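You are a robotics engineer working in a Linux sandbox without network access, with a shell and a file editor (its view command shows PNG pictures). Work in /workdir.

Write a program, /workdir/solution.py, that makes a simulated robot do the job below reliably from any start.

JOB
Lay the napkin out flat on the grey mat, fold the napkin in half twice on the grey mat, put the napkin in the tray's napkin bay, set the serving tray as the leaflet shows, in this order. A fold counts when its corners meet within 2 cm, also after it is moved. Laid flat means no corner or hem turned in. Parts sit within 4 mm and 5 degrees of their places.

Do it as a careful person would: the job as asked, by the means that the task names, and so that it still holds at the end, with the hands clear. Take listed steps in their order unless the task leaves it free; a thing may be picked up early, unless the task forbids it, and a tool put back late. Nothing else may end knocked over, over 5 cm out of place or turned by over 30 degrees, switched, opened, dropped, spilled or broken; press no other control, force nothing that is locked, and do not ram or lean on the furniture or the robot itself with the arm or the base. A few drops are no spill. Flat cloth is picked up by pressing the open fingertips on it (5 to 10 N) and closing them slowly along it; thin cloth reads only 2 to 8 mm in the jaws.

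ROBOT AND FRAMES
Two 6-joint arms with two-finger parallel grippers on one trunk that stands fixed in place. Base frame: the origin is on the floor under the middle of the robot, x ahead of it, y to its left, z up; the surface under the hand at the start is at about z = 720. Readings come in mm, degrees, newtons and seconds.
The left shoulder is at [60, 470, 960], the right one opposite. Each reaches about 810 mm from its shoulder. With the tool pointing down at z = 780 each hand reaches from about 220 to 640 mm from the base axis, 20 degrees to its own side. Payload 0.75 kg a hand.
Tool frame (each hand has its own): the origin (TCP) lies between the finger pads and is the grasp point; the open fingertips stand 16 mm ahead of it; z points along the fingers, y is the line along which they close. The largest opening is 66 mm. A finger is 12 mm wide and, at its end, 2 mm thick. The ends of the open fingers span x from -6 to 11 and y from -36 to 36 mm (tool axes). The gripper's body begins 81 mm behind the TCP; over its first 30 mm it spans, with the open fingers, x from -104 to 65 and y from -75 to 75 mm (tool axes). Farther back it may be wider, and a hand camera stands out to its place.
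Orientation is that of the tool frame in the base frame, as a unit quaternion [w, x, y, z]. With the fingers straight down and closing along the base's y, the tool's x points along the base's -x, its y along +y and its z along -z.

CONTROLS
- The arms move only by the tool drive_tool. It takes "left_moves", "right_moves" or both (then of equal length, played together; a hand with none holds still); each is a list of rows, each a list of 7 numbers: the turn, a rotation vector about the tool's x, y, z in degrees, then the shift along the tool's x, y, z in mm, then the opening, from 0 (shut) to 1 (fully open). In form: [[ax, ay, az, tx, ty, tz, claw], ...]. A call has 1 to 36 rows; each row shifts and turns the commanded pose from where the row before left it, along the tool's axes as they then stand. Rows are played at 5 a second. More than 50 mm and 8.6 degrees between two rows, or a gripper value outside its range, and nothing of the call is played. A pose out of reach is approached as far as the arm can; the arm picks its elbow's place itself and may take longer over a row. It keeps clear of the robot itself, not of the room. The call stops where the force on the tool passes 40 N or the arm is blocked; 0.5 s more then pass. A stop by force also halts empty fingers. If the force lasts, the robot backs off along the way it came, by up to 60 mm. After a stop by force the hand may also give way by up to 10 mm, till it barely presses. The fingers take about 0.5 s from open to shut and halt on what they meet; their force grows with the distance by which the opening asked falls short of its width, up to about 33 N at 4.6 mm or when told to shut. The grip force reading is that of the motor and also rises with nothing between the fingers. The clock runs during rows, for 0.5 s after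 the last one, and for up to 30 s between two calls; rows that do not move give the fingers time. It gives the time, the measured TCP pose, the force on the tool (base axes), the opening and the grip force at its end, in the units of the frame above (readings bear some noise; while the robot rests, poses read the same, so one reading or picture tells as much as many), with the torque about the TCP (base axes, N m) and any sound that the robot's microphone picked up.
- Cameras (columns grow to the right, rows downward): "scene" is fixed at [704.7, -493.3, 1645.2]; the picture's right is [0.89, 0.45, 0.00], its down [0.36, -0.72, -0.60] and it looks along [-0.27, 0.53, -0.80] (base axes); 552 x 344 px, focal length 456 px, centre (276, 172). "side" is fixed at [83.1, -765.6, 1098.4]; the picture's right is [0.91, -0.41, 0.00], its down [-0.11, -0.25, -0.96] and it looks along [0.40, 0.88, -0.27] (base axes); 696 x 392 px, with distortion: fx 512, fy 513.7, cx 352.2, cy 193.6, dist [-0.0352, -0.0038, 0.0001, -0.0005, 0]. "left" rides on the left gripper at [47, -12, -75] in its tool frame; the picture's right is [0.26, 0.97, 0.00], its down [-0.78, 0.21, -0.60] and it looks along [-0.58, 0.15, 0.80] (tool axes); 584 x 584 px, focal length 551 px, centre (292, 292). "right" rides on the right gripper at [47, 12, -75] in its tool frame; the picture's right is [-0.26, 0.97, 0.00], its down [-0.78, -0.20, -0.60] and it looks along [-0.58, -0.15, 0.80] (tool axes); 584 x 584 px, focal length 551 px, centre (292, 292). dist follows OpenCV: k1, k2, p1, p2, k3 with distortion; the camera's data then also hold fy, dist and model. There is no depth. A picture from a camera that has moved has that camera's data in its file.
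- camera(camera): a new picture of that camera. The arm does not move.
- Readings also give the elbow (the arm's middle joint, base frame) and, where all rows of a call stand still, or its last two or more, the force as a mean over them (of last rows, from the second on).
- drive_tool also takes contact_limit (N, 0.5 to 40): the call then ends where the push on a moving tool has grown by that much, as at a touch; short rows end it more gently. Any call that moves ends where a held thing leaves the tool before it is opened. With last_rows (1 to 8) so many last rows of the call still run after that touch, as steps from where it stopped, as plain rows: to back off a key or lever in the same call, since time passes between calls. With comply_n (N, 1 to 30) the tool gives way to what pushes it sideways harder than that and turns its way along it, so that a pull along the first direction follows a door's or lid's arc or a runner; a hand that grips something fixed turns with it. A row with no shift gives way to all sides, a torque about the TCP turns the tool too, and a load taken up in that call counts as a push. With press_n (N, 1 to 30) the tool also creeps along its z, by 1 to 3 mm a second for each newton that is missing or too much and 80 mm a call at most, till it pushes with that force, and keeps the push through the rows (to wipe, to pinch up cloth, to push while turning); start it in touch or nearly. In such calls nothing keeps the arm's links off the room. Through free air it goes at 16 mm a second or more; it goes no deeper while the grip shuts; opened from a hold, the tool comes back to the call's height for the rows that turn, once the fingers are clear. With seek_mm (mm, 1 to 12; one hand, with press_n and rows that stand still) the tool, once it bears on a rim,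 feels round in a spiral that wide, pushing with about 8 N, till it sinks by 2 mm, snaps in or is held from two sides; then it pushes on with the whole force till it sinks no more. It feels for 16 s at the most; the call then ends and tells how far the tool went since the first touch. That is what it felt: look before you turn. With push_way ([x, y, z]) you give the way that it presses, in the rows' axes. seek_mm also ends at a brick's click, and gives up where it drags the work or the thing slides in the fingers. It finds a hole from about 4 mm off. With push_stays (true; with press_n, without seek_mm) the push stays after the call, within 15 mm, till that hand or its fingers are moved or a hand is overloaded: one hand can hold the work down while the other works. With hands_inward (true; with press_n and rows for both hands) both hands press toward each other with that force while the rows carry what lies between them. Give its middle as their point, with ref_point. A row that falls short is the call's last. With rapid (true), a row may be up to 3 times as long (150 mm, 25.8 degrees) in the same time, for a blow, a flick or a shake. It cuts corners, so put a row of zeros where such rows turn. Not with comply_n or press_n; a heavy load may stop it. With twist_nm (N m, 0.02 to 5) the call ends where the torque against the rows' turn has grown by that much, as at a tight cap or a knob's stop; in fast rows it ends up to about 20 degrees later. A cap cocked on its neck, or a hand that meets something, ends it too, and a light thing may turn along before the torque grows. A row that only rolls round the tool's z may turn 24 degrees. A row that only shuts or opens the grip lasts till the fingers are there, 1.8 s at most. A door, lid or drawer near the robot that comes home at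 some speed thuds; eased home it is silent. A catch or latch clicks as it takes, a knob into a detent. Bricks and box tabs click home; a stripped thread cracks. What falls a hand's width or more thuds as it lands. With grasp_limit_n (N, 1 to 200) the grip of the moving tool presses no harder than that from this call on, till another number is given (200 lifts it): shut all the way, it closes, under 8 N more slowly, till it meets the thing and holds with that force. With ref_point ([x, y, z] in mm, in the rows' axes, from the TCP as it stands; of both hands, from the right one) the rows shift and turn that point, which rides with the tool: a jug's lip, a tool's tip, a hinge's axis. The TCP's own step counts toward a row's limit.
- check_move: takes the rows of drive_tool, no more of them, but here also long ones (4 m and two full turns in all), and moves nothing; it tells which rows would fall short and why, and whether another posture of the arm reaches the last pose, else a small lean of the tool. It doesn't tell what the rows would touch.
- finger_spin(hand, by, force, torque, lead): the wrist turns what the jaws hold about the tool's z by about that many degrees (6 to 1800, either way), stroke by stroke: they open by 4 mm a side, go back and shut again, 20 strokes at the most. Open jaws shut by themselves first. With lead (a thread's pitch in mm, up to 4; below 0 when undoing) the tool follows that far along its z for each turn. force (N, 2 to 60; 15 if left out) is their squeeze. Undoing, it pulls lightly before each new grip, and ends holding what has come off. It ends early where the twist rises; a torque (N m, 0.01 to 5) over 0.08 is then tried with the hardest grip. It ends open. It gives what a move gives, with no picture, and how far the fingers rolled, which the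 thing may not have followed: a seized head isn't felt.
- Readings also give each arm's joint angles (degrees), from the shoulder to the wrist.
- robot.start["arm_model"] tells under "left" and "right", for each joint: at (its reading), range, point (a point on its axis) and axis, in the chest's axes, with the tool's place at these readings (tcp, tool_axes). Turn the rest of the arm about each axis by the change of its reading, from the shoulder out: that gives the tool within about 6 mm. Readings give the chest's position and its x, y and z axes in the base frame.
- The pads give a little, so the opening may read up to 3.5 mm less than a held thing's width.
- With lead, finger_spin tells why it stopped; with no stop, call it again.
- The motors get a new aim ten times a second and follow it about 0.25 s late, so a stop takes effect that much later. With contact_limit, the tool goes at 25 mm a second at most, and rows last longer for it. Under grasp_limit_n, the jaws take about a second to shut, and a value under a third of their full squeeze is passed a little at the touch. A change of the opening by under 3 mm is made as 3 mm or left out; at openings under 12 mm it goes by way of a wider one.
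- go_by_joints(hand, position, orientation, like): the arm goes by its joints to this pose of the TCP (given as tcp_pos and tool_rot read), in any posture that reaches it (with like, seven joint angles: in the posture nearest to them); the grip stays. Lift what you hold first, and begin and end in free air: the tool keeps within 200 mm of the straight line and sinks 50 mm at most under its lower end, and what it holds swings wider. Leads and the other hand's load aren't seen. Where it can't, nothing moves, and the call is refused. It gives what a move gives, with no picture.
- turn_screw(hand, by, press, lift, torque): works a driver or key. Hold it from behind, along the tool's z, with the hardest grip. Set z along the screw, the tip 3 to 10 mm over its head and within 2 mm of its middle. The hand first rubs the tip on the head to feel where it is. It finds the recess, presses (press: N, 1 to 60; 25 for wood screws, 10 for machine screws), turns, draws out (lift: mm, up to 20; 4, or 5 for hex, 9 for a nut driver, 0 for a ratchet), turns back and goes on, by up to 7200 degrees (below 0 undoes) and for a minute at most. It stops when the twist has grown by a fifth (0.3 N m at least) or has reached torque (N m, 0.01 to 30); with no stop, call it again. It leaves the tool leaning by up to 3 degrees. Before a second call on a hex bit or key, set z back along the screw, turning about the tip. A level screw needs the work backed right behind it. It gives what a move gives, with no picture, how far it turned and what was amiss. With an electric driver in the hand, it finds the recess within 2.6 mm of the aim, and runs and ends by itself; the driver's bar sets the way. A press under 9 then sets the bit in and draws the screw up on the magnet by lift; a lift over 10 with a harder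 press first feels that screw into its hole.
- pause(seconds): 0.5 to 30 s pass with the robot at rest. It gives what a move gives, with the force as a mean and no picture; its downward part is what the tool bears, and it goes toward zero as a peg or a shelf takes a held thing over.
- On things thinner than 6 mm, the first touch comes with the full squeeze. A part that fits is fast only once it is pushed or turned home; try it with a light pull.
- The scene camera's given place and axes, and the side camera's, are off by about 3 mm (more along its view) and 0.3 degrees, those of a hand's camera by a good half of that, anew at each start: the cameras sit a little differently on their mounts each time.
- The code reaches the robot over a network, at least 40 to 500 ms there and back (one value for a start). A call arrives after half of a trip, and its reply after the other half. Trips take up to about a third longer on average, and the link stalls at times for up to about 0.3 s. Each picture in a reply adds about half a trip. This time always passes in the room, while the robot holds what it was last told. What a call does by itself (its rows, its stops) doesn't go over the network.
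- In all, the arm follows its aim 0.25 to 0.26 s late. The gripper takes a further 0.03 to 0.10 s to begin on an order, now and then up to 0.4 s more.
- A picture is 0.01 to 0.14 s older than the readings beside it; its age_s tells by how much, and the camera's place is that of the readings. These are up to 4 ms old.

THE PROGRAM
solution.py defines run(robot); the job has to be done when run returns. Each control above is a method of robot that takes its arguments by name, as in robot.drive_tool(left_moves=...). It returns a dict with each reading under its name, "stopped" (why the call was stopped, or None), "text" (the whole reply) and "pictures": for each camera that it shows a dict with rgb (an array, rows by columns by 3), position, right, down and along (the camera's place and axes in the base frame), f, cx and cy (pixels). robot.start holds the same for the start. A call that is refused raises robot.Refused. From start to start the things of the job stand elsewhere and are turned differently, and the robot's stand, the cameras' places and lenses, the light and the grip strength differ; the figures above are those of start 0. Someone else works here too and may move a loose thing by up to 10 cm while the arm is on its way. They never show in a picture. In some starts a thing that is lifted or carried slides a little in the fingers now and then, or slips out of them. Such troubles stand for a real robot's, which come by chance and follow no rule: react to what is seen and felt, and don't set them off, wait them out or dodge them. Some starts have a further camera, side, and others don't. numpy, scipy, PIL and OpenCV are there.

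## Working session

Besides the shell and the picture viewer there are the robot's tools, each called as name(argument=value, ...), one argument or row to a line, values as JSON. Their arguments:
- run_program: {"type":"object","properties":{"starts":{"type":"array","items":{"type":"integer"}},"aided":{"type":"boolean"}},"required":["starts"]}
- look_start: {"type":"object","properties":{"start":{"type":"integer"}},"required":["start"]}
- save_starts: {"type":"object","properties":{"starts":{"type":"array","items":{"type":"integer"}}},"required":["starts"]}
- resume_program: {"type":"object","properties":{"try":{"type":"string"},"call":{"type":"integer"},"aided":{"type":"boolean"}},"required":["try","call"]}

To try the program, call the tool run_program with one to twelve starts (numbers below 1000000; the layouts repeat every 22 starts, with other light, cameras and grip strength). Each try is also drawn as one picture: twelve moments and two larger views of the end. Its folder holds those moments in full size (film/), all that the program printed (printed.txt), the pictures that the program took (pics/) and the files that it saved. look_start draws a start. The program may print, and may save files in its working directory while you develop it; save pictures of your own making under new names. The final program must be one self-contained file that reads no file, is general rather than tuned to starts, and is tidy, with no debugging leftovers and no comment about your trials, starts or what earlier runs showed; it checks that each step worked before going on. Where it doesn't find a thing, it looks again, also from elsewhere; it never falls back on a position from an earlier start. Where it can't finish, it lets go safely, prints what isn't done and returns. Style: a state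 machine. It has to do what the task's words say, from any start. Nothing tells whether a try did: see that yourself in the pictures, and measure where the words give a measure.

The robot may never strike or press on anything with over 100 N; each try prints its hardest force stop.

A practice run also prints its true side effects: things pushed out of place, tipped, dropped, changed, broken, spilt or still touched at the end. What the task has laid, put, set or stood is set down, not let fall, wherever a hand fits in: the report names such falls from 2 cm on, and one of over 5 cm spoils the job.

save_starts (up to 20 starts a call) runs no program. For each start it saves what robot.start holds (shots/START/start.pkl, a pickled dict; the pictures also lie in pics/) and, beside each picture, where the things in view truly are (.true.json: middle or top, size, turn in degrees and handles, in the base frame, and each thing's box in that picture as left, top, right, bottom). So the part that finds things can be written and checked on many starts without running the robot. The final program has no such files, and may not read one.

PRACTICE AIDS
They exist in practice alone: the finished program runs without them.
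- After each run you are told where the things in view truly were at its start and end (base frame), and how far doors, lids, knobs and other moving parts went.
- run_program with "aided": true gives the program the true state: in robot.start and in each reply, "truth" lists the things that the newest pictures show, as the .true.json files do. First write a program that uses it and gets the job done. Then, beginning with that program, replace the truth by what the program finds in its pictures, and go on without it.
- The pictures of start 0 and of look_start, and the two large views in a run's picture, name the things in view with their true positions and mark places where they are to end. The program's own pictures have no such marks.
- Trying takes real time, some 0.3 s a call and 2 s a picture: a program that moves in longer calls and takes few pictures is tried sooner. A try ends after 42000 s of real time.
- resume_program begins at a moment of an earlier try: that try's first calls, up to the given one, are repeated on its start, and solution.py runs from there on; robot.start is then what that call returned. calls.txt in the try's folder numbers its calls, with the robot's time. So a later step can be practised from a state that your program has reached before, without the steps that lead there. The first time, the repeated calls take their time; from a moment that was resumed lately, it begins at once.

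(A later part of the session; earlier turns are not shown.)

View /workdir/view/m.png

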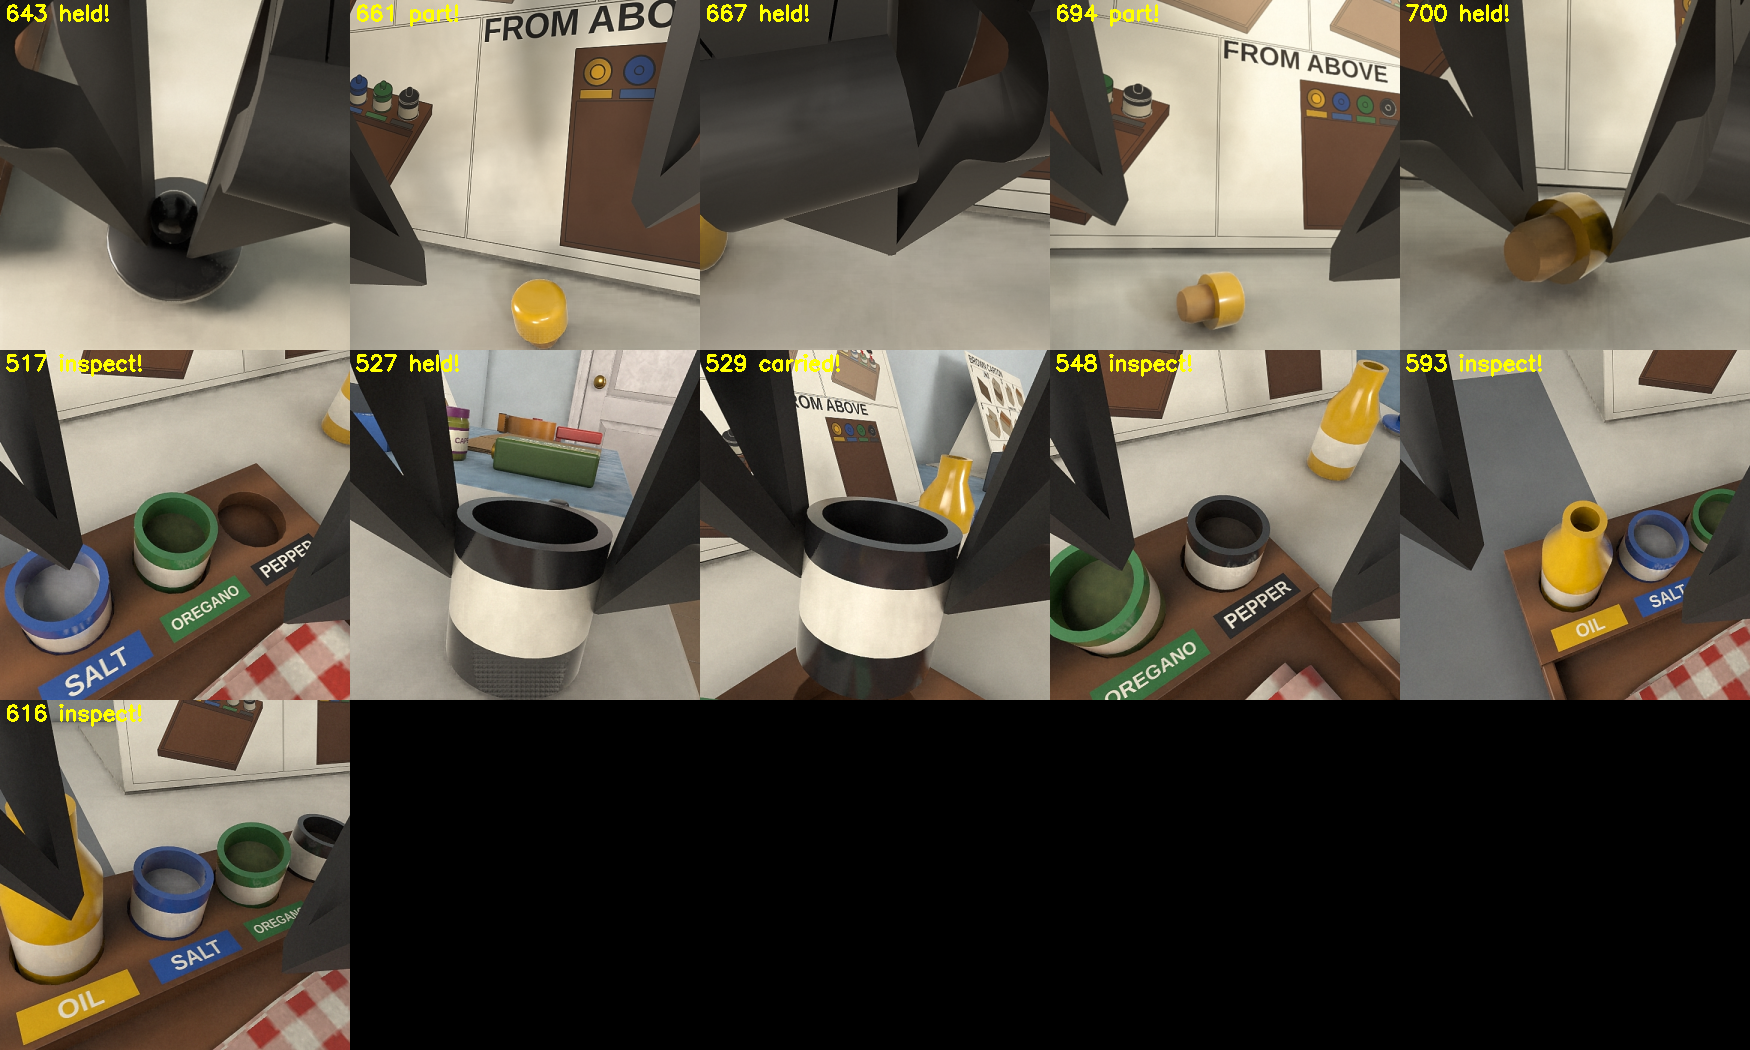

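```bash
cd /workdir; cat src/g_parts.py
```

```text
# --------------------------------------------------------- setting the tray

WELLS_X, WELL_DEPTH = 125.0, 14.0
ABOVE_ALL = TABLE + 175


class Part:
    """A vessel that goes into the well at that y of the tray, or a cap that goes onto a vessel."""

    def __init__(self, name, colour, shape, height, grip, plug, seat):
        self.name, self.colour, self.shape, self.height, self.seat = name, colour, shape, height, seat
        self.grip, self.width = grip        # the height at which it is held, and its width there
        self.plug, self.depth = plug        # radius and length of what goes into the seat
        self.foot, self.seated, self.pressed = None, False, not self.is_cap
        self.setter = None                  # the arm and the tool axes that set it, and how high that arm saw its seat

    @property
    def is_cap(self):
        return isinstance(self.seat, Part)

    def is_in(self, arm):
        return arm.opening == 0 and abs(arm.width + 1.5 - self.width) < 4

    def held_at(self, foot, R):
        """The TCP that holds it, standing at foot, close to the fingertips."""
        return foot + self.grip * UP - R[:, 2] * (TIP - 6)


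def all_parts():
    """The parts in the leaflet's order: the vessels, then what closes them."""
    pots = [Part(name + " pot", colour, POT, 46, (33, 44), (22, WELL_DEPTH), y)
            for name, colour, y in (("salt", "blue", 32.2), ("oregano", "green", -32.2), ("pepper", "black", -96.6))]
    cruet = Part("oil cruet", "yellow", CRUET, 95, (50, 44), (22, WELL_DEPTH), 96.6)
    lids = [Part(pot.colour + " lid", pot.colour, LID, 25, (23, 14), (16, 7.5), pot) for pot in pots]
    return [*pots, cruet, *lids, Part("yellow stopper", "yellow", STOPPER, 26, (22.5, 22.6), (6, 11.5), cruet)]


def hand_points(opening):
    """Points on the outside of the hand, in tool axes."""
    fingers = [(x * (8 + 0.15 * back), y * (opening / 2 + thick), TIP - back) for back in (0, 15, 35, 55, 75)
               for x in (-1, 1) for y in (-1, 1) for thick in (0, min(2 + 0.4 * back, 75 - opening / 2))]
    body = [(x, y * half, z) for x, half in ((-104, 28), (-75, 28), (-45, 75), (-5, 75), (35, 75), (65, 42))
            for y in np.linspace(-1, 1, 7) for z in (-81, -111)]
    return np.array(fingers + body)


class TraySteps:
    """The states that set the tray. Each returns the next one."""

    def room(self, points, part, beyond=None, sag=0.0):
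        """How far points keep from the table, the tray, the other parts, even if they sag, and a leaflet just beyond x."""
        points = points.reshape(-1, 3)
        heights = points[:, 2] - TABLE
        gaps = [heights, np.maximum(-self.tray.margin(points), heights - 20), np.maximum(-self.bay.margin(points), heights - 28)]
        if beyond is not None:
            gaps.append(max(beyond + 44, 600) + 0.25 * heights - points[:, 0])
        for other in self.parts:
            if other is not part and other.foot is not None:
                radii = np.where(points[:, 2] > other.foot[2] + 76, 12, other.shape.radius)
                gaps.append(np.maximum(norm((points - other.foot)[:, :2]) - radii, points[:, 2] - sag - other.foot[2] - other.height))
        return np.min(gaps)

    def nearest_arm(self, spot):
        return min(self.body.arms, key=lambda arm: norm(spot - arm.shoulder))

    def park(self, arm):
        stop = arm.aim((300, 440 * arm.side, 1060), 20, opening=JAW)
        if norm(arm.place - stop[0]) > 40:
            self.travel(arm, stop)

    def travel(self, arm, stop):
        """Take the empty hand over everything to a stop."""
        p, R, _ = stop
        above = [(at(arm.place, ABOVE_ALL), None, None)] if arm.place[2] < ABOVE_ALL - 15 else []
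        if p[2] < ABOVE_ALL - 15:
            above.append((at(p, ABOVE_ALL), arm.nearest_attitude(at(p, ABOVE_ALL), *arm.stance(p, R)), stop[2]))
        self.body.go(arm, *above, stop, speed=230)

    def look_closely(self, arm, spot):
        out = heading(arm.azimuth(spot))
        for distance, slant in ((distance, slant) for distance in (175, 240, 320) for slant in range(33, 66, 4)):
            stop = arm.sighting(spot + distance * (turn(np.cross(out, UP) * slant) @ UP), spot, bearing(out))
            if stop and self.room(stop[0] + hand_points(JAW) @ stop[1].T, None, spot[0]) > 12:
                self.park(self.body.other(arm))
                self.travel(arm, stop)
                _D.tag = 'inspect!'  #D
                return self.body.view(arm)
        raise Trouble(f"the {arm.name} camera cannot look at {np.round(spot)}")

    def see_tray(self):
        """Find the tray anew; the parts that sit in it have gone along with it."""
        views, before = [], self.tray
        for arm in self.body.arms:
            self.park(self.body.other(arm))
            for x in (-60, 60):
                self.travel(arm, arm.overlooking(before.place(x, 0), 520))
                _D.tag = 'tray!'  #D
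                views.append(self.body.view(arm))
        self.tray = find_tray(views)
        log('   tray', self.tray.middle - before.middle, self.tray.yaw - before.yaw)  #D
        for part in self.parts:
            if part.seated:
                part.foot = self.tray.place(*before.own(part.foot), part.foot[2])

    def find_parts(self):
        """Look over the table beside the tray for the parts that are not in it yet."""
        self.see_tray()
        for part in self.parts:
            if part.setter and not part.seated and (not part.is_cap or part.seat.seated):
                self.verify(part)
        right, views, edge = self.right, [], self.tray.middle[1] - 135
        spots = [(320, -60), (540, -40), (560, -160), (420, -220), (320, -160), (430, 20), (480, -300), (400, 300), (280, 80), (540, 150)]
        self.park(self.left)
        for count, (x, y) in enumerate(spots, 1):
            self.travel(right, right.overlooking(np.array([x, edge + y, TABLE]), 450))
            _D.tag = 'parts!'  #D
            views.append(self.body.view(right))
            if count in (5, 7, 10):
                missing = self.place_parts(views, (TABLE, TRAY_TOP, BAY_FLOOR + 6) if count == 10 else (TABLE,))
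                if not missing:
                    return "choose_way"
        raise Trouble(f"the {missing[0].name} is not seen standing anywhere")

    def place_parts(self, views, levels):
        """Give each loose part its place by the views; returns those that they do not show."""
        loose = [part for part in self.parts if not part.seated]
        taken = [part.foot for part in self.parts if part.seated]

        def allowed(points, level):
            on = self.tray.margin(points) < -8 if level == TABLE else self.tray.margin(points) > 0
            return np.all([on] + [norm((points - foot)[..., :2]) > 31 for foot in taken], 0)

        for part in sorted(loose, key=lambda part: (CRUET, LID, POT, STOPPER).index(part.shape)):
            found = [(*part.shape.agree(views, foot), score) for level in levels
                     for score, foot in find_standing(views, part.colour, part.shape, level, allowed) if score > 0.3]
            foot, share, _ = max(found, key=lambda option: option[1] + option[2], default=(None, 0, 0))
            log('   found', part.name, [f'{f[1]:.2f}/{f[2]:.2f}' for f in found], off(part, foot))  #D
            part.foot = foot if share > 0.6 else None
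            taken += [foot] if share > 0.6 else []
        return [part for part in loose if part.foot is None]

    def home(self, part):
        """Where its foot is when it sits in its place."""
        if part.is_cap:
            return part.seat.foot + (part.seat.height - part.depth) * UP
        return self.tray.place(WELLS_X, part.seat, TRAY_TOP - part.depth)

    def stances(self, arm, part, foot, push=8):
        """For each lean at which the hand can be at the part standing at foot: the cost and roll of its best way."""
        found, hand = {}, hand_points(min(part.width + 18, JAW) if foot[2] < TABLE + 4 else part.width + 9)
        for lean in range(-35, 56, 5) if norm((foot - arm.shoulder)[:2]) < 775 else ():
            for roll in sorted(range(-160, 161, 20), key=abs):
                if lean in found and found[lean][0] < 0.15 * abs(roll):
                    break
                R = facing(arm.azimuth(foot) + roll, lean)
                p = part.held_at(foot, R)
                if arm.reaches(p, R, 1.3) and arm.reaches(p - R[:, 2] * 55, R) and arm.reaches(p - 8 * UP, R, 0.3):
                    room = self.room(np.array([p + hand @ R.T - R[:, 2] * back for back in (0, 28, 55)]), part, foot[0])
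                    cost = 0.15 * abs(roll) + 2 * max(0, 12 - room) + max(0, push - arm.strength(p, R))
                    if room > 1 and (lean not in found or cost < found[lean][0]):
                        found[lean] = cost, roll
        return found

    def carrying(self, arm, part, goal, lean, rolls):
        """Feet and tool axes that carry the part upright, and as low as is safe, to above a goal; or None."""
        shares = np.linspace(0, 1, 3 + int(max(abs(rolls[1] - rolls[0]) / 20, norm(goal - part.foot) / 40)))
        hand, base = hand_points(part.width), Shape.circle(part.shape.radius, 0)[::4]
        for rise in (36, 46, 64, 86, 112, 135):
            feet = np.array([part.foot + (goal - part.foot) * share for share in shares])
            ramps = [end[2] + over - 0.6 * np.maximum(norm((feet - end)[:, :2]) - 55, 0) for end, over in ((part.foot, 28), (goal, part.depth + 32))]
            feet[:, 2] = np.maximum(TABLE + rise, np.maximum(*ramps))
            way = [(foot, facing(arm.azimuth(foot) + rolls[0] + (rolls[1] - rolls[0]) * share, lean)) for foot, share in zip(feet, shares)]
            swept = np.linspace(feet[:-1], feet[1:], 4)[..., None, :] + base
            if self.room(swept, part, sag=12) > 13 and all(
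                    arm.reaches(part.held_at(foot, R), R) and self.room(part.held_at(foot, R) + hand @ R.T, part) > 13 for foot, R in way):
                return way
        return None

    def best_move(self, part, goal, stretch=np.inf):
        """The arm and the way for it to carry the part to a goal, or None; the farther arm may stretch only that far."""
        options = []
        for arm in self.body.arms:
            first = self.stances(arm, part, part.foot)
            if first and (arm is self.nearest_arm(goal) or norm((goal - arm.shoulder)[:2]) < stretch):
                last = self.stances(arm, part, goal, 28 if goal[2] > TRAY_TOP else 8)
                if arm is self.nearest_arm(part.foot) or norm((part.foot - arm.shoulder)[:2]) < stretch:
                    options += [(first[lean][0] + last[lean][0] + 0.4 * abs(lean - 15), arm, lean, (first[lean][1], last[lean][1]))
                                for lean in first if lean in last]
        for cost, arm, lean, rolls in sorted(options, key=lambda option: option[0]):
            way = self.carrying(arm, part, goal, lean, rolls)
            if way:
                _D.move = ('   move', part.name, arm.name, 'lean', lean, 'rolls', rolls, 'cost', round(cost), 'rise', round(way[1][0][2] - TABLE), 'to', goal, 'strength', arm.strength(part.held_at(goal, way[-1][1]), way[-1][1]))  #D
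                return arm, way
        return None

    def plan_move(self, part, stretch):
        """Plan the part's move: into its place, or first to a free spot from where a hand can take it there."""
        foot, home = part.foot, self.home(part)
        self.part, self.goal, self.move = part, home, norm((foot - home)[:2]) > 40 and self.best_move(part, home, stretch)
        if self.move:
            return "aim_at_seat"
        setter, patch = self.nearest_arm(home), np.concatenate([Shape.circle(radius, 15) for radius in (12, 42)])
        spots = [np.array([x, self.tray.middle[1] + y, TABLE])
                 for x in np.arange(max(250, self.mat.middle[0] - 292), 520, 30) for y in range(-330, 331, 15)]
        spots = [spot for spot in spots if self.room(spot + patch, part) > 14 and norm(spot - foot) > 25]
        spots.sort(key=lambda spot: max(norm(spot - setter.shoulder), 560) + max(norm(spot - self.right.shoulder), 600) + 0.15 * norm(spot - foot))
        for spot in spots[:50]:
            part.foot = spot
            onward = self.best_move(part, home, stretch)
            part.foot = foot
            self.goal, self.move = spot, onward and self.best_move(part, spot, stretch)
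            if self.move:
                return "take_part"
        return None

    def choose_way(self):
        """Choose what to do next: all the vessels come first, then their caps."""
        loose = [part for part in self.parts if not part.seated]
        self.part = next((part for part in self.parts if part.seated and not part.pressed), None)
        if self.part or not loose:
            return "press_cap" if self.part else "check_tray"
        for stretch in (715, 775):
            for part in loose:
                state = part.is_cap == loose[0].is_cap and self.plan_move(part, stretch)
                if state:
                    return state
        raise Trouble(f"no hand can bring the {loose[0].name} to its place")

    def aim_at_seat(self):
        """Measure the well or the vessel that the part goes into, with the hand that will set it."""
        part, arm = self.part, self.move[0]
        shape, foot = (part.seat.shape, part.seat.foot) if part.is_cap else (WELL, self.goal)
        found, share = shape.fit(self.look_closely(arm, foot + shape.height * UP), foot, 16)
        log('   seat', arm.name, found - foot, round(share, 2))  #D
        if share < 0.7 or abs(found[2] - foot[2]) > 13:
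            if part.is_cap:
                part.seat.seated = False
            raise Trouble(f"the place for the {part.name} is not where it was")
        self.goal = self.goal + found - foot
        return "take_part"

    def take_part(self):
        body, part, (arm, way) = self.body, self.part, self.move
        R, opening = way[0][1], min(part.width + 18, JAW)
        log(*getattr(_D, 'move', ''))  #D
        self.park(body.other(arm))
        self.travel(arm, (part.held_at(part.foot, R) - R[:, 2] * 55, R, JAW))
        _D.tag = 'part!'  #D
        foot, share = part.shape.fit(body.view(arm), part.foot, 16)
        log('   part', foot - part.foot, round(share, 2), off(part, foot))  #D
        if share < 0.65 or abs(foot[2] - part.foot[2]) > 13:
            raise Trouble(f"the {part.name} is not where it was")
        part.foot, p = foot, part.held_at(foot, R)
        body.go(arm, (p - R[:, 2] * 32, R, opening), speed=90)
        for backs in ((26, 20, 14), (9, 4, 0)):
            body.trace(arm, [(p - R[:, 2] * back, R) for back in backs])
        body.grip(arm, part.width + 6)
        body.grip(arm, 0, 2)
        p, R = arm.pose
        self.in_hand, self.upright = (foot - p) @ R * [1, 0, 1], UP @ R
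        log('   grasp w', arm.width, 'in hand', (part.foot - p) @ R, 'want', (part.foot - part.held_at(part.foot, R)) @ R)  #D
        _D.tag = 'held!'; body.view(arm)  #D
        if not part.is_in(arm):
            self.release()
            raise Trouble(f"the fingers did not get the {part.name}")
        return "carry_part"

    def carry_part(self):
        """Carry the part to above its goal, and see there how it sits in the fingers."""
        body, part, (arm, way) = self.body, self.part, self.move
        feet = [at(arm.place + arm.pose[1] @ self.in_hand, way[0][0][2])] + [foot for foot, _ in way[1:-1]] + [at(self.goal, way[-1][0][2])]
        axes = [turn_between(R @ self.upright, UP) @ R for _, R in way]
        body.go(arm, *[(foot - R @ self.in_hand, R, None) for foot, R in zip(feet, axes)], speed=130)
        if not part.is_in(arm):
            raise Trouble(f"the {part.name} slipped from the hand")
        p, R = arm.pose
        _D.tag = 'carried!'  #D
        foot, share = part.shape.fit(body.view(arm), p + R @ self.in_hand, 8)
        log('   carried fit', (foot - p) @ R - self.in_hand, round(share, 2), 'true', off(part, foot), _D.truth.get(part.name, {}).get('tilt'), 'w', arm.width)  #D
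        if share > 0.62:
            self.in_hand = (at(foot, (p + R @ self.in_hand)[2]) - p if part.shape is LID else foot - p) @ R
        return "seat_part" if norm((self.goal - self.home(part))[:2]) < 25 else "stand_part"

    def entering(self, R, tilt, aside):
        """Poses that dip the lowest edge of the tilted part into its seat, slide it to the wall and right it there."""
        part, poses = self.part, []
        low = -unit(np.cross(R[:, 1], UP))
        dip, slide = part.plug * np.sin(np.radians(tilt)), tilt * part.plug / 55
        keys = np.array([(tilt, -slide, 0), (tilt, -slide, 1.5 * dip), (tilt, 0.9 * slide, 2 * dip),
                         (0, 0.7 * slide, 2.6 * dip), (0, 0.4 * slide, part.depth if tilt else 6)])
        for angle, shift, sunk in np.concatenate([np.linspace(a, b, 5)[1:] for a, b in zip(keys, keys[1:])][-4 if tilt else -1:]):
            tilted = turn(R[:, 1] * -angle)
            edge = self.goal + aside + (part.depth - sunk) * UP + low * (part.plug + shift)
            poses.append((edge - tilted @ (low * part.plug + R @ self.in_hand), tilted @ R))
        return poses

    def release(self):
        body, arm = self.body, self.move[0]
        body.grip(arm, min(self.part.width + 9, JAW), 2)
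        body.go(arm, (arm.place - arm.pose[1][:, 2] * 55, arm.pose[1], None), speed=100)

    def above_goal(self):
        arm = self.move[0]
        return (arm.place + arm.pose[1] @ self.in_hand - self.goal)[2]

    def seat_part(self):
        """Lower the part into its seat, push it home and let go."""
        body, part, (arm, way) = self.body, self.part, self.move
        R, step = turn_between(way[-1][1] @ self.upright, UP) @ way[-1][1], 2.5 if part.is_cap else 4.0
        part.setter, part.pressed = (arm, R, self.goal[2]), not part.is_cap
        for aside in ((0, 0), (0, 0), (1, 0), (-1, 0), (0, 1), (0, -1)):
            body.lower(arm, self.entering(R, 0 if part.is_cap else 10, step * np.array([*aside, 0])))
            body.push(arm, (4,))
            log('      above', round(self.above_goal(), 1))  #D
            if not part.is_in(arm):
                raise Trouble(f"the {part.name} slipped from the hand")
            if self.above_goal() < (part.depth - 2.5 if part.is_cap else 6):
                body.push(arm, (10, 17, 24, 30) if part.is_cap else (8,), self.above_goal() - (1.5 if part.shape is LID else -1))
                part.pressed |= self.above_goal() < 2.5
                log('      left', round(self.above_goal(), 1))  #D
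                if part.is_cap and self.above_goal() < -12:
                    raise Trouble(f"the {part.name} went down beside its place")
                self.release()
                return "check_part"
            body.go(arm, (arm.place + 30 * UP, arm.pose[1], None), speed=80)
        raise Trouble(f"the {part.name} does not go into its place")

    def stand_part(self):
        """Stand the part on the table."""
        body, part, (arm, way) = self.body, self.part, self.move
        R = turn_between(way[-1][1] @ self.upright, UP) @ way[-1][1]
        body.lower(arm, [(self.goal + rise * UP - R @ self.in_hand, R) for rise in (2, 0, -2)])
        body.push(arm, (3, 5))
        if self.above_goal() > 10:
            raise Trouble(f"the {part.name} does not come down to the table")
        part.foot = at(arm.place + arm.pose[1] @ self.in_hand, self.goal[2])
        self.release()
        return "choose_way"

    def put_back(self):
        """Take the part that would not go in back to where it stood."""
        arm, way = self.move
        self.goal, self.move = self.part.foot, (arm, way[::-1])
        self.carry_part()
        self.stand_part()
        return "find_parts"

    def verify(self, part):
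        """Look whether the part stands upright at its place, and note if it is down in it."""
        (arm, _, height), home = part.setter, self.home(part)
        view = self.look_closely(arm, home + part.height * UP)
        foot, share = part.shape.fit(view, at(home, height), 14)
        log('   verify', part.name, foot - home, 'proud', round(foot[2] - height, 1), round(share, 2), seat_error(part))  #D
        part.seated = share > (0.87 if part.shape is LID else 0.65) and norm((foot - home)[:2]) < 16 and foot[2] - height < 8
        part.foot = at(foot, home[2]) if part.seated else None
        return part.seated

    def check_part(self):
        if not self.verify(self.part):
            raise Trouble(f"the {self.part.name} does not sit in its place")
        return "choose_way"

    def press_cap(self):
        """Press a cap that may stand proud down with the shut fingers."""
        body, part, arm = self.body, self.part, self.nearest_arm(self.part.foot)
        foot, share = part.shape.fit(self.look_closely(arm, part.foot + part.height * UP), part.foot, 16)
        part.pressed = True
        ways = [(cost + 0.4 * abs(lean), roll, lean) for lean, (cost, roll) in self.stances(arm, part, foot, 28).items()]
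        if share < 0.65 or not ways:
            part.seated = False
            raise Trouble(f"the {part.name} cannot be pressed down")
        R = facing(arm.azimuth(foot) + min(ways)[1], min(ways)[2])
        p = foot + part.height * UP - R[:, 2] * (TIP - 2)
        self.travel(arm, (p - R[:, 2] * 45, R, 4))
        body.lower(arm, [(p + rise * UP, R) for rise in (3, 0)])
        body.push(arm, (6, 14, 22, 29))
        body.go(arm, (p - R[:, 2] * 45, R, None), speed=100)
        return "check_part"

    def check_tray(self):
        """Look once more at every cap, which shows that its vessel is in place too."""
        for cap in (part for part in self.parts if part.is_cap):
            if not self.verify(cap):
                raise Trouble(f"the {cap.name} is no longer in its place")
        return "finish"
```

```bash
cd /workdir; cat src/e_part_sight.py; cat src/h_job.py
```

```text
# ------------------------------------------------ seeing the parts and wells

class Shape:
    """An upright round thing of convex pieces, each a list of (radius, height).

    Rims are circles that show whole from above; bands show only at the front.
    """

    def __init__(self, *pieces, rims=(), bands=()):
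        self.pieces, self.rims, self.bands = pieces, rims, bands
        self.profile = np.concatenate(pieces).astype(float)
        self.radius, self.height = self.profile.max(0)

    @staticmethod
    def circle(radius, height, first=0.0, last=360.0):
        return np.array([heading(angle) * radius + height * UP for angle in np.linspace(first, last, 40)])

    def edges(self, view, foot):
        """Points on the edges that a view shows of it, and the way across them in the picture."""
        curves, hulls, front = [], [], bearing(view.eye - foot)
        for piece in self.pieces:
            rings = np.concatenate([self.circle(*point) for point in piece])
            hull = cv2.convexHull(view.project(foot + rings).astype(np.float32), returnPoints=False).ravel()
            hull = rings[[*hull, hull[0]]]
            run = np.concatenate([[0], np.cumsum(norm(np.diff(hull, axis=0)))])
            curves.append(np.column_stack([np.interp(np.linspace(0, run[-1], 90), run, column) for column in hull.T]))
            hulls.append(view.project(foot + hull).astype(np.float32))
        shown = [cv2.pointPolygonTest(hulls[k - 1], pixel, True) < 2 for k, curve in enumerate(curves) for pixel in view.project(foot + curve)]
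        curves += [self.circle(*rim) for rim in self.rims if foot[2] + rim[1] < view.eye[2] - 15]
        curves += [self.circle(*band, front - 70, front + 70)[::2] for band in self.bands]
        along = np.concatenate([np.gradient(view.project(foot + curve), axis=0) for curve in curves])
        shown += [True] * (len(along) - len(shown))
        return np.concatenate(curves)[shown], unit(along[shown, ::-1] * [1, -1])

    def best(self, view, feet, step):
        """Of feet about a step apart, the one at which the view shows its edges best, and the share of them that shows."""
        middle, free = feet.mean(0), view.free()
        blur = max(1.0, 0.55 * step * view.focal[0] / norm(middle + self.height * UP - view.eye))
        smooth = cv2.GaussianBlur(np.log(view.rgb.astype(np.float32) + 25), (0, 0), blur)
        slopes = np.stack(np.gradient(smooth, axis=(1, 0)), -1) * blur * free[..., None, None]
        points, across = self.edges(view, middle)
        pixels = view.project(feet[:, None] + points).astype(np.float32)
        slope = [cv2.remap(slopes[..., axis].copy(), pixels, None, cv2.INTER_LINEAR) * across[:, axis, None] for axis in (0, 1)]
        strength = norm(slope[0] + slope[1])
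        best = np.argmax((strength / (strength + 0.12)).sum(1))
        seen = sample(free, pixels[best], 0) > 0
        return feet[best], np.sum(strength[best] > 0.03) / max(seen.sum(), 0.5 * len(seen))

    def fit(self, view, foot, span=12.0, level=False):
        """Where it stands, up to span from foot, and the share of its edges that the view shows there."""
        for step, count, depths in ((2.0, int(span / 2), 0), (0.9, 3, 3), (0.35, 3, 3), (0.35, 1, 2))[:2 if level else 4]:
            depths = 0 if level else depths
            shifts = np.mgrid[-count:count + 1, -count:count + 1, -depths:depths + 1].reshape(3, -1).T
            ray = unit(foot + self.profile[:, 1].mean() * UP - view.eye)
            foot, share = self.best(view, foot + step * shifts @ np.array([[1, 0, 0], [0, 1, 0], 2.5 * ray]), step)
        return foot, share

    def agree(self, views, foot):
        """Where the nearest views that have all of it in sight put it on the table, and how much of it they show."""
        bounds = foot + np.concatenate([self.circle(radius + 4, height) for radius, height in self.profile])
        views = [view for view in views if sample(view.free(), view.project(bounds), 0).mean() > 0.9]
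        fits = [self.fit(view, foot, 6 + 0.18 * self.height, level=True) for view in sorted(views, key=lambda view: norm(view.eye - foot))[:2]]
        feet, shares = zip(*fits or [(foot, 0)])
        return np.mean(feet, 0), np.mean(shares) - 0.03 * norm(feet[0] - feet[-1]) - 0.1 * (len(fits) < 2)


POT = Shape([(21, 0), (22, 2), (22, 46)], rims=[(22, 46), (17.8, 46)], bands=[(22, 37), (22, 17)])
CRUET = Shape([(21, 0), (22, 2), (22, 58), (12, 76)], [(12, 72), (12, 95)], rims=[(12, 95), (8, 95)], bands=[(22, 40), (22, 16)])
LID = Shape([(21.8, 7.2), (21.8, 9), (20.5, 10.3)])
STOPPER = Shape([(11.3, 11.7), (11.3, 22.5), (9, 25.5)])
WELL = Shape([(23.6, 14)])
SECTIONS = {POT: (44, 15, 22), CRUET: (52, 0, 21), LID: (11, 0, 21), STOPPER: (20, 0, 11)}  # height and radii of solid colour


def likeness(view, colour):
    """How much each pixel looks that colour, from 0 to 1."""
    rgb = balanced(view)
    r, g, b = np.moveaxis(rgb / (rgb.sum(-1, keepdims=True) + 20), -1, 0)
    if colour == "black":
        light = rgb.mean(-1) / np.percentile(rgb.mean(-1), 80)
        return np.clip((0.62 - light) / 0.2, 0, 1) * np.clip((0.14 - np.ptp([r, g, b], axis=0)) / 0.06, 0, 1)
    tint = dict(yellow=(np.minimum(g, r) - b - 0.08) / 0.12, blue=(b - g - 0.04) / 0.09, green=(g - np.maximum(r, b) - 0.02) / 0.08)
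    return np.clip(tint[colour], 0, 1)


def find_standing(views, colour, shape, level, allowed):
    """The best places, among the allowed ones, for a thing of that colour and shape to stand on that level."""
    height, inner, outer = SECTIONS[shape]
    points = plan(level + height)
    shown = np.array([view.shows(likeness(view, colour), points) for view in views])
    evidence = np.nansum(shown, 0) / (np.isfinite(shown).sum(0) + 0.3)
    radii = norm(np.moveaxis(np.mgrid[-18:19, -18:19], 0, -1)) * CELL
    inside, around = (radii >= inner) & (radii <= outer), (radii > outer + 3) & (radii < outer + 10)
    scores = cv2.filter2D(evidence, -1, inside / inside.sum() - 1.3 * around / around.sum())
    scores[~allowed(points, level)] = -1
    found = []
    for _ in range(3):
        cell = np.unravel_index(scores.argmax(), scores.shape)
        found.append((scores[cell], at(points[cell], level)))
        scores[norm(points - points[cell]) < 40] = -1
    return found


# ------------------------------------------------------------------ the job

# For each pair of survey pictures and each hand: place, lean and yaw.
SURVEY = [(((300, 330, 1080), -10, -30), ((230, -280, 1050), -5, 10)),
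          (((250, 170, 1060), 0, 10), ((330, -330, 1020), -15, 60)),
          (((430, 330, 980), -15, -95), ((260, -170, 940), 5, -20)),
          (((330, 110, 940), 15, -40), ((470, -330, 960), 0, 110)),
          (((300, 420, 1150), -15, -5), ((300, -40, 1030), 5, 20)),
          (((480, 380, 1200), -25, 100), ((380, -60, 930), 25, 70)),
          (((400, 30, 960), 20, 0), ((300, -400, 1000), 0, 30)),
          (((480, 120, 1000), 10, -130), ((380, -330, 900), 15, 40))]

# Where the job goes on after a trouble in each state.
FALLBACK = dict(survey="survey", find_napkin="find_napkin", lift_napkin="find_napkin", hang_up="find_napkin",
                pass_tip="take_hem", take_hem="take_hem", lay_double="take_hem", take_neighbour="take_hem", lay_flat="take_hem",
                spread="lift_napkin", mark_hem="spread", hand_over_hem="spread", pinch_hem="spread", fold_first="spread",
                settle_strip="lift_napkin", check_strip="lift_napkin", take_end="settle_strip", fold_second="settle_strip",
                check_square="lift_napkin", open_flap="check_square", stow="check_square", check_bay="lift_napkin",
                find_parts="find_parts", choose_way="find_parts", aim_at_seat="find_parts", take_part="find_parts",
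                carry_part="put_back", seat_part="put_back", stand_part="put_back", put_back="find_parts",
                check_part="find_parts", press_cap="find_parts", check_tray="find_parts")
# How often these states are tried, and what comes then.
TRIES = dict(hang_up=(8, "lift_napkin"), take_hem=(12, "lift_napkin"), spread=(3, "lift_napkin"), settle_strip=(7, "lift_napkin"),
             check_square=(7, "lift_napkin"), survey=(4, "finish"), find_napkin=(4, "finish"), find_parts=(10, "finish"))
MOST_TROUBLES = 90


class Job(NapkinSteps, TraySteps):
    """The state machine."""

    def __init__(self, body):
        self.body, self.left, self.right = body, body.left, body.right
        self.tray = self.mat = self.napkin_place = None
        self.napkin_yaw, self.red_hems, self.turned_round = 0.0, {}, False
        self.troubles, self.fallback, self.visits = 0, "survey", Counter()
        self.missed, self.wanted = np.zeros(3), None
        self.stowed, self.parts = False, all_parts()

    @property
    def bay(self):
        return Frame(self.tray.place(-40, 0), self.tray.yaw, (232, 250))

    def survey(self):
        """Look at the table from many sides, calibrate the arms by it and find the tray and the mat."""
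        body, views = self.body, []
        for left, right in SURVEY:
            body.go_both([self.left.aim(*left, JAW)], [self.right.aim(*right, JAW)], speed=240)
            views += [body.view(arm) for arm in body.arms]
        miss, rays = calibrate(body.arms, views)
        if miss > 0.6 or min(rays) < 100:
            raise Trouble("the hands' pictures do not fit together")
        self.tray = find_tray(views)
        self.mat = find_mat(views, self.tray)
        self.napkin_place = Lying(views, TABLE + 25).frame.middle
        body.move({arm: [arm.aim((490, 190 * arm.side, 960), 20)] for arm in body.arms})
        for arm in body.arms:
            body.feel_friction(arm)
        return "lift_napkin"

    def free_hands(self, keeper=None):
        """Set down what the hands hold, but for the keeper, and raise them."""
        body = self.body
        for arm in body.arms:
            if arm is keeper:
                continue
            if arm.holds and not keeper:
                out = at(arm.place - arm.shoulder, 0)
                spot = arm.shoulder + unit(out) * min(norm(out), 710)
                if arm.place[2] > TABLE + 250:
                    spot = arm.within_reach(420, 700 if arm is self.right else 400)
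                body.go(arm, (at(spot, min(arm.place[2], TABLE + 60)), None, None), speed=130)
            body.grip(arm, JAW, 2)
            body.go(arm, arm.aim(at(arm.place + [0, 60 * arm.side, 0], max(arm.place[2], TABLE + 200)), 40))

    def recover(self):
        """Make ready for the state that follows a trouble."""
        holder = next((arm for arm in self.body.arms if arm.holds), None)
        if self.fallback == "put_back" and self.part.is_in(self.move[0]):
            return self.fallback
        if self.fallback in ("find_parts", "put_back"):
            for arm in self.body.arms:
                if arm.opening == 0:
                    self.body.grip(arm, min(arm.width + 14, JAW), 2)
            return "find_parts"
        if self.fallback == "take_hem" and holder:
            self.free_hands(holder)
            if holder.place[2] < TABLE + 500:
                nearer = holder.place + unit(at(holder.shoulder - holder.place, 0)) * 90
                self.body.go(holder, holder.aim(at(nearer, TABLE + 540), 80))
            return self.fallback
        self.free_hands()
        return "lift_napkin" if self.fallback == "take_hem" else self.fallback

    def finish(self):
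        """Take the hands clear and tell what is not done."""
        for arm in self.body.arms:
            with suppress(Trouble, self.body.robot.Refused):
                if arm.holds:
                    self.free_hands()
                self.park(arm)
        if not self.stowed:
            print("Not done: the napkin does not lie folded in its bay.")
        for part in self.parts:
            if not part.seated:
                print(f"Not done: the {part.name} is not in its place.")

    def run(self, state="survey"):
        while state != "finish" and self.troubles < MOST_TROUBLES:
            _D.state = state; _D.tag = ''; save_state(self, state); log(f'== {state} t={_D.now} real={time.time() - _D.t0:.0f}')  #D
            if state == O('until', None) and _D.calls > _D.begun: return  #D
            self.visits[state] += 1
            most, then = TRIES.get(state, (np.inf, None))
            if self.visits[state] > most:
                log('!!', state, 'too often')  #D
                self.troubles, self.fallback, state = self.troubles + 1, then, "recover"
            try:
                state = getattr(self, state)()
            except (Trouble, self.body.robot.Refused, ValueError, IndexError) as trouble:
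                # The last two come of a picture in which too little of what is sought shows.
                if not isinstance(trouble, Trouble): log(traceback.format_exc())  #D
                print(f"{self.body.time:.0f} s, {state}: {trouble}")
                log('!!', state, trouble)  #D
                self.troubles, self.fallback, state = self.troubles + 1, FALLBACK.get(state, self.fallback), "recover"
        self.finish()
```

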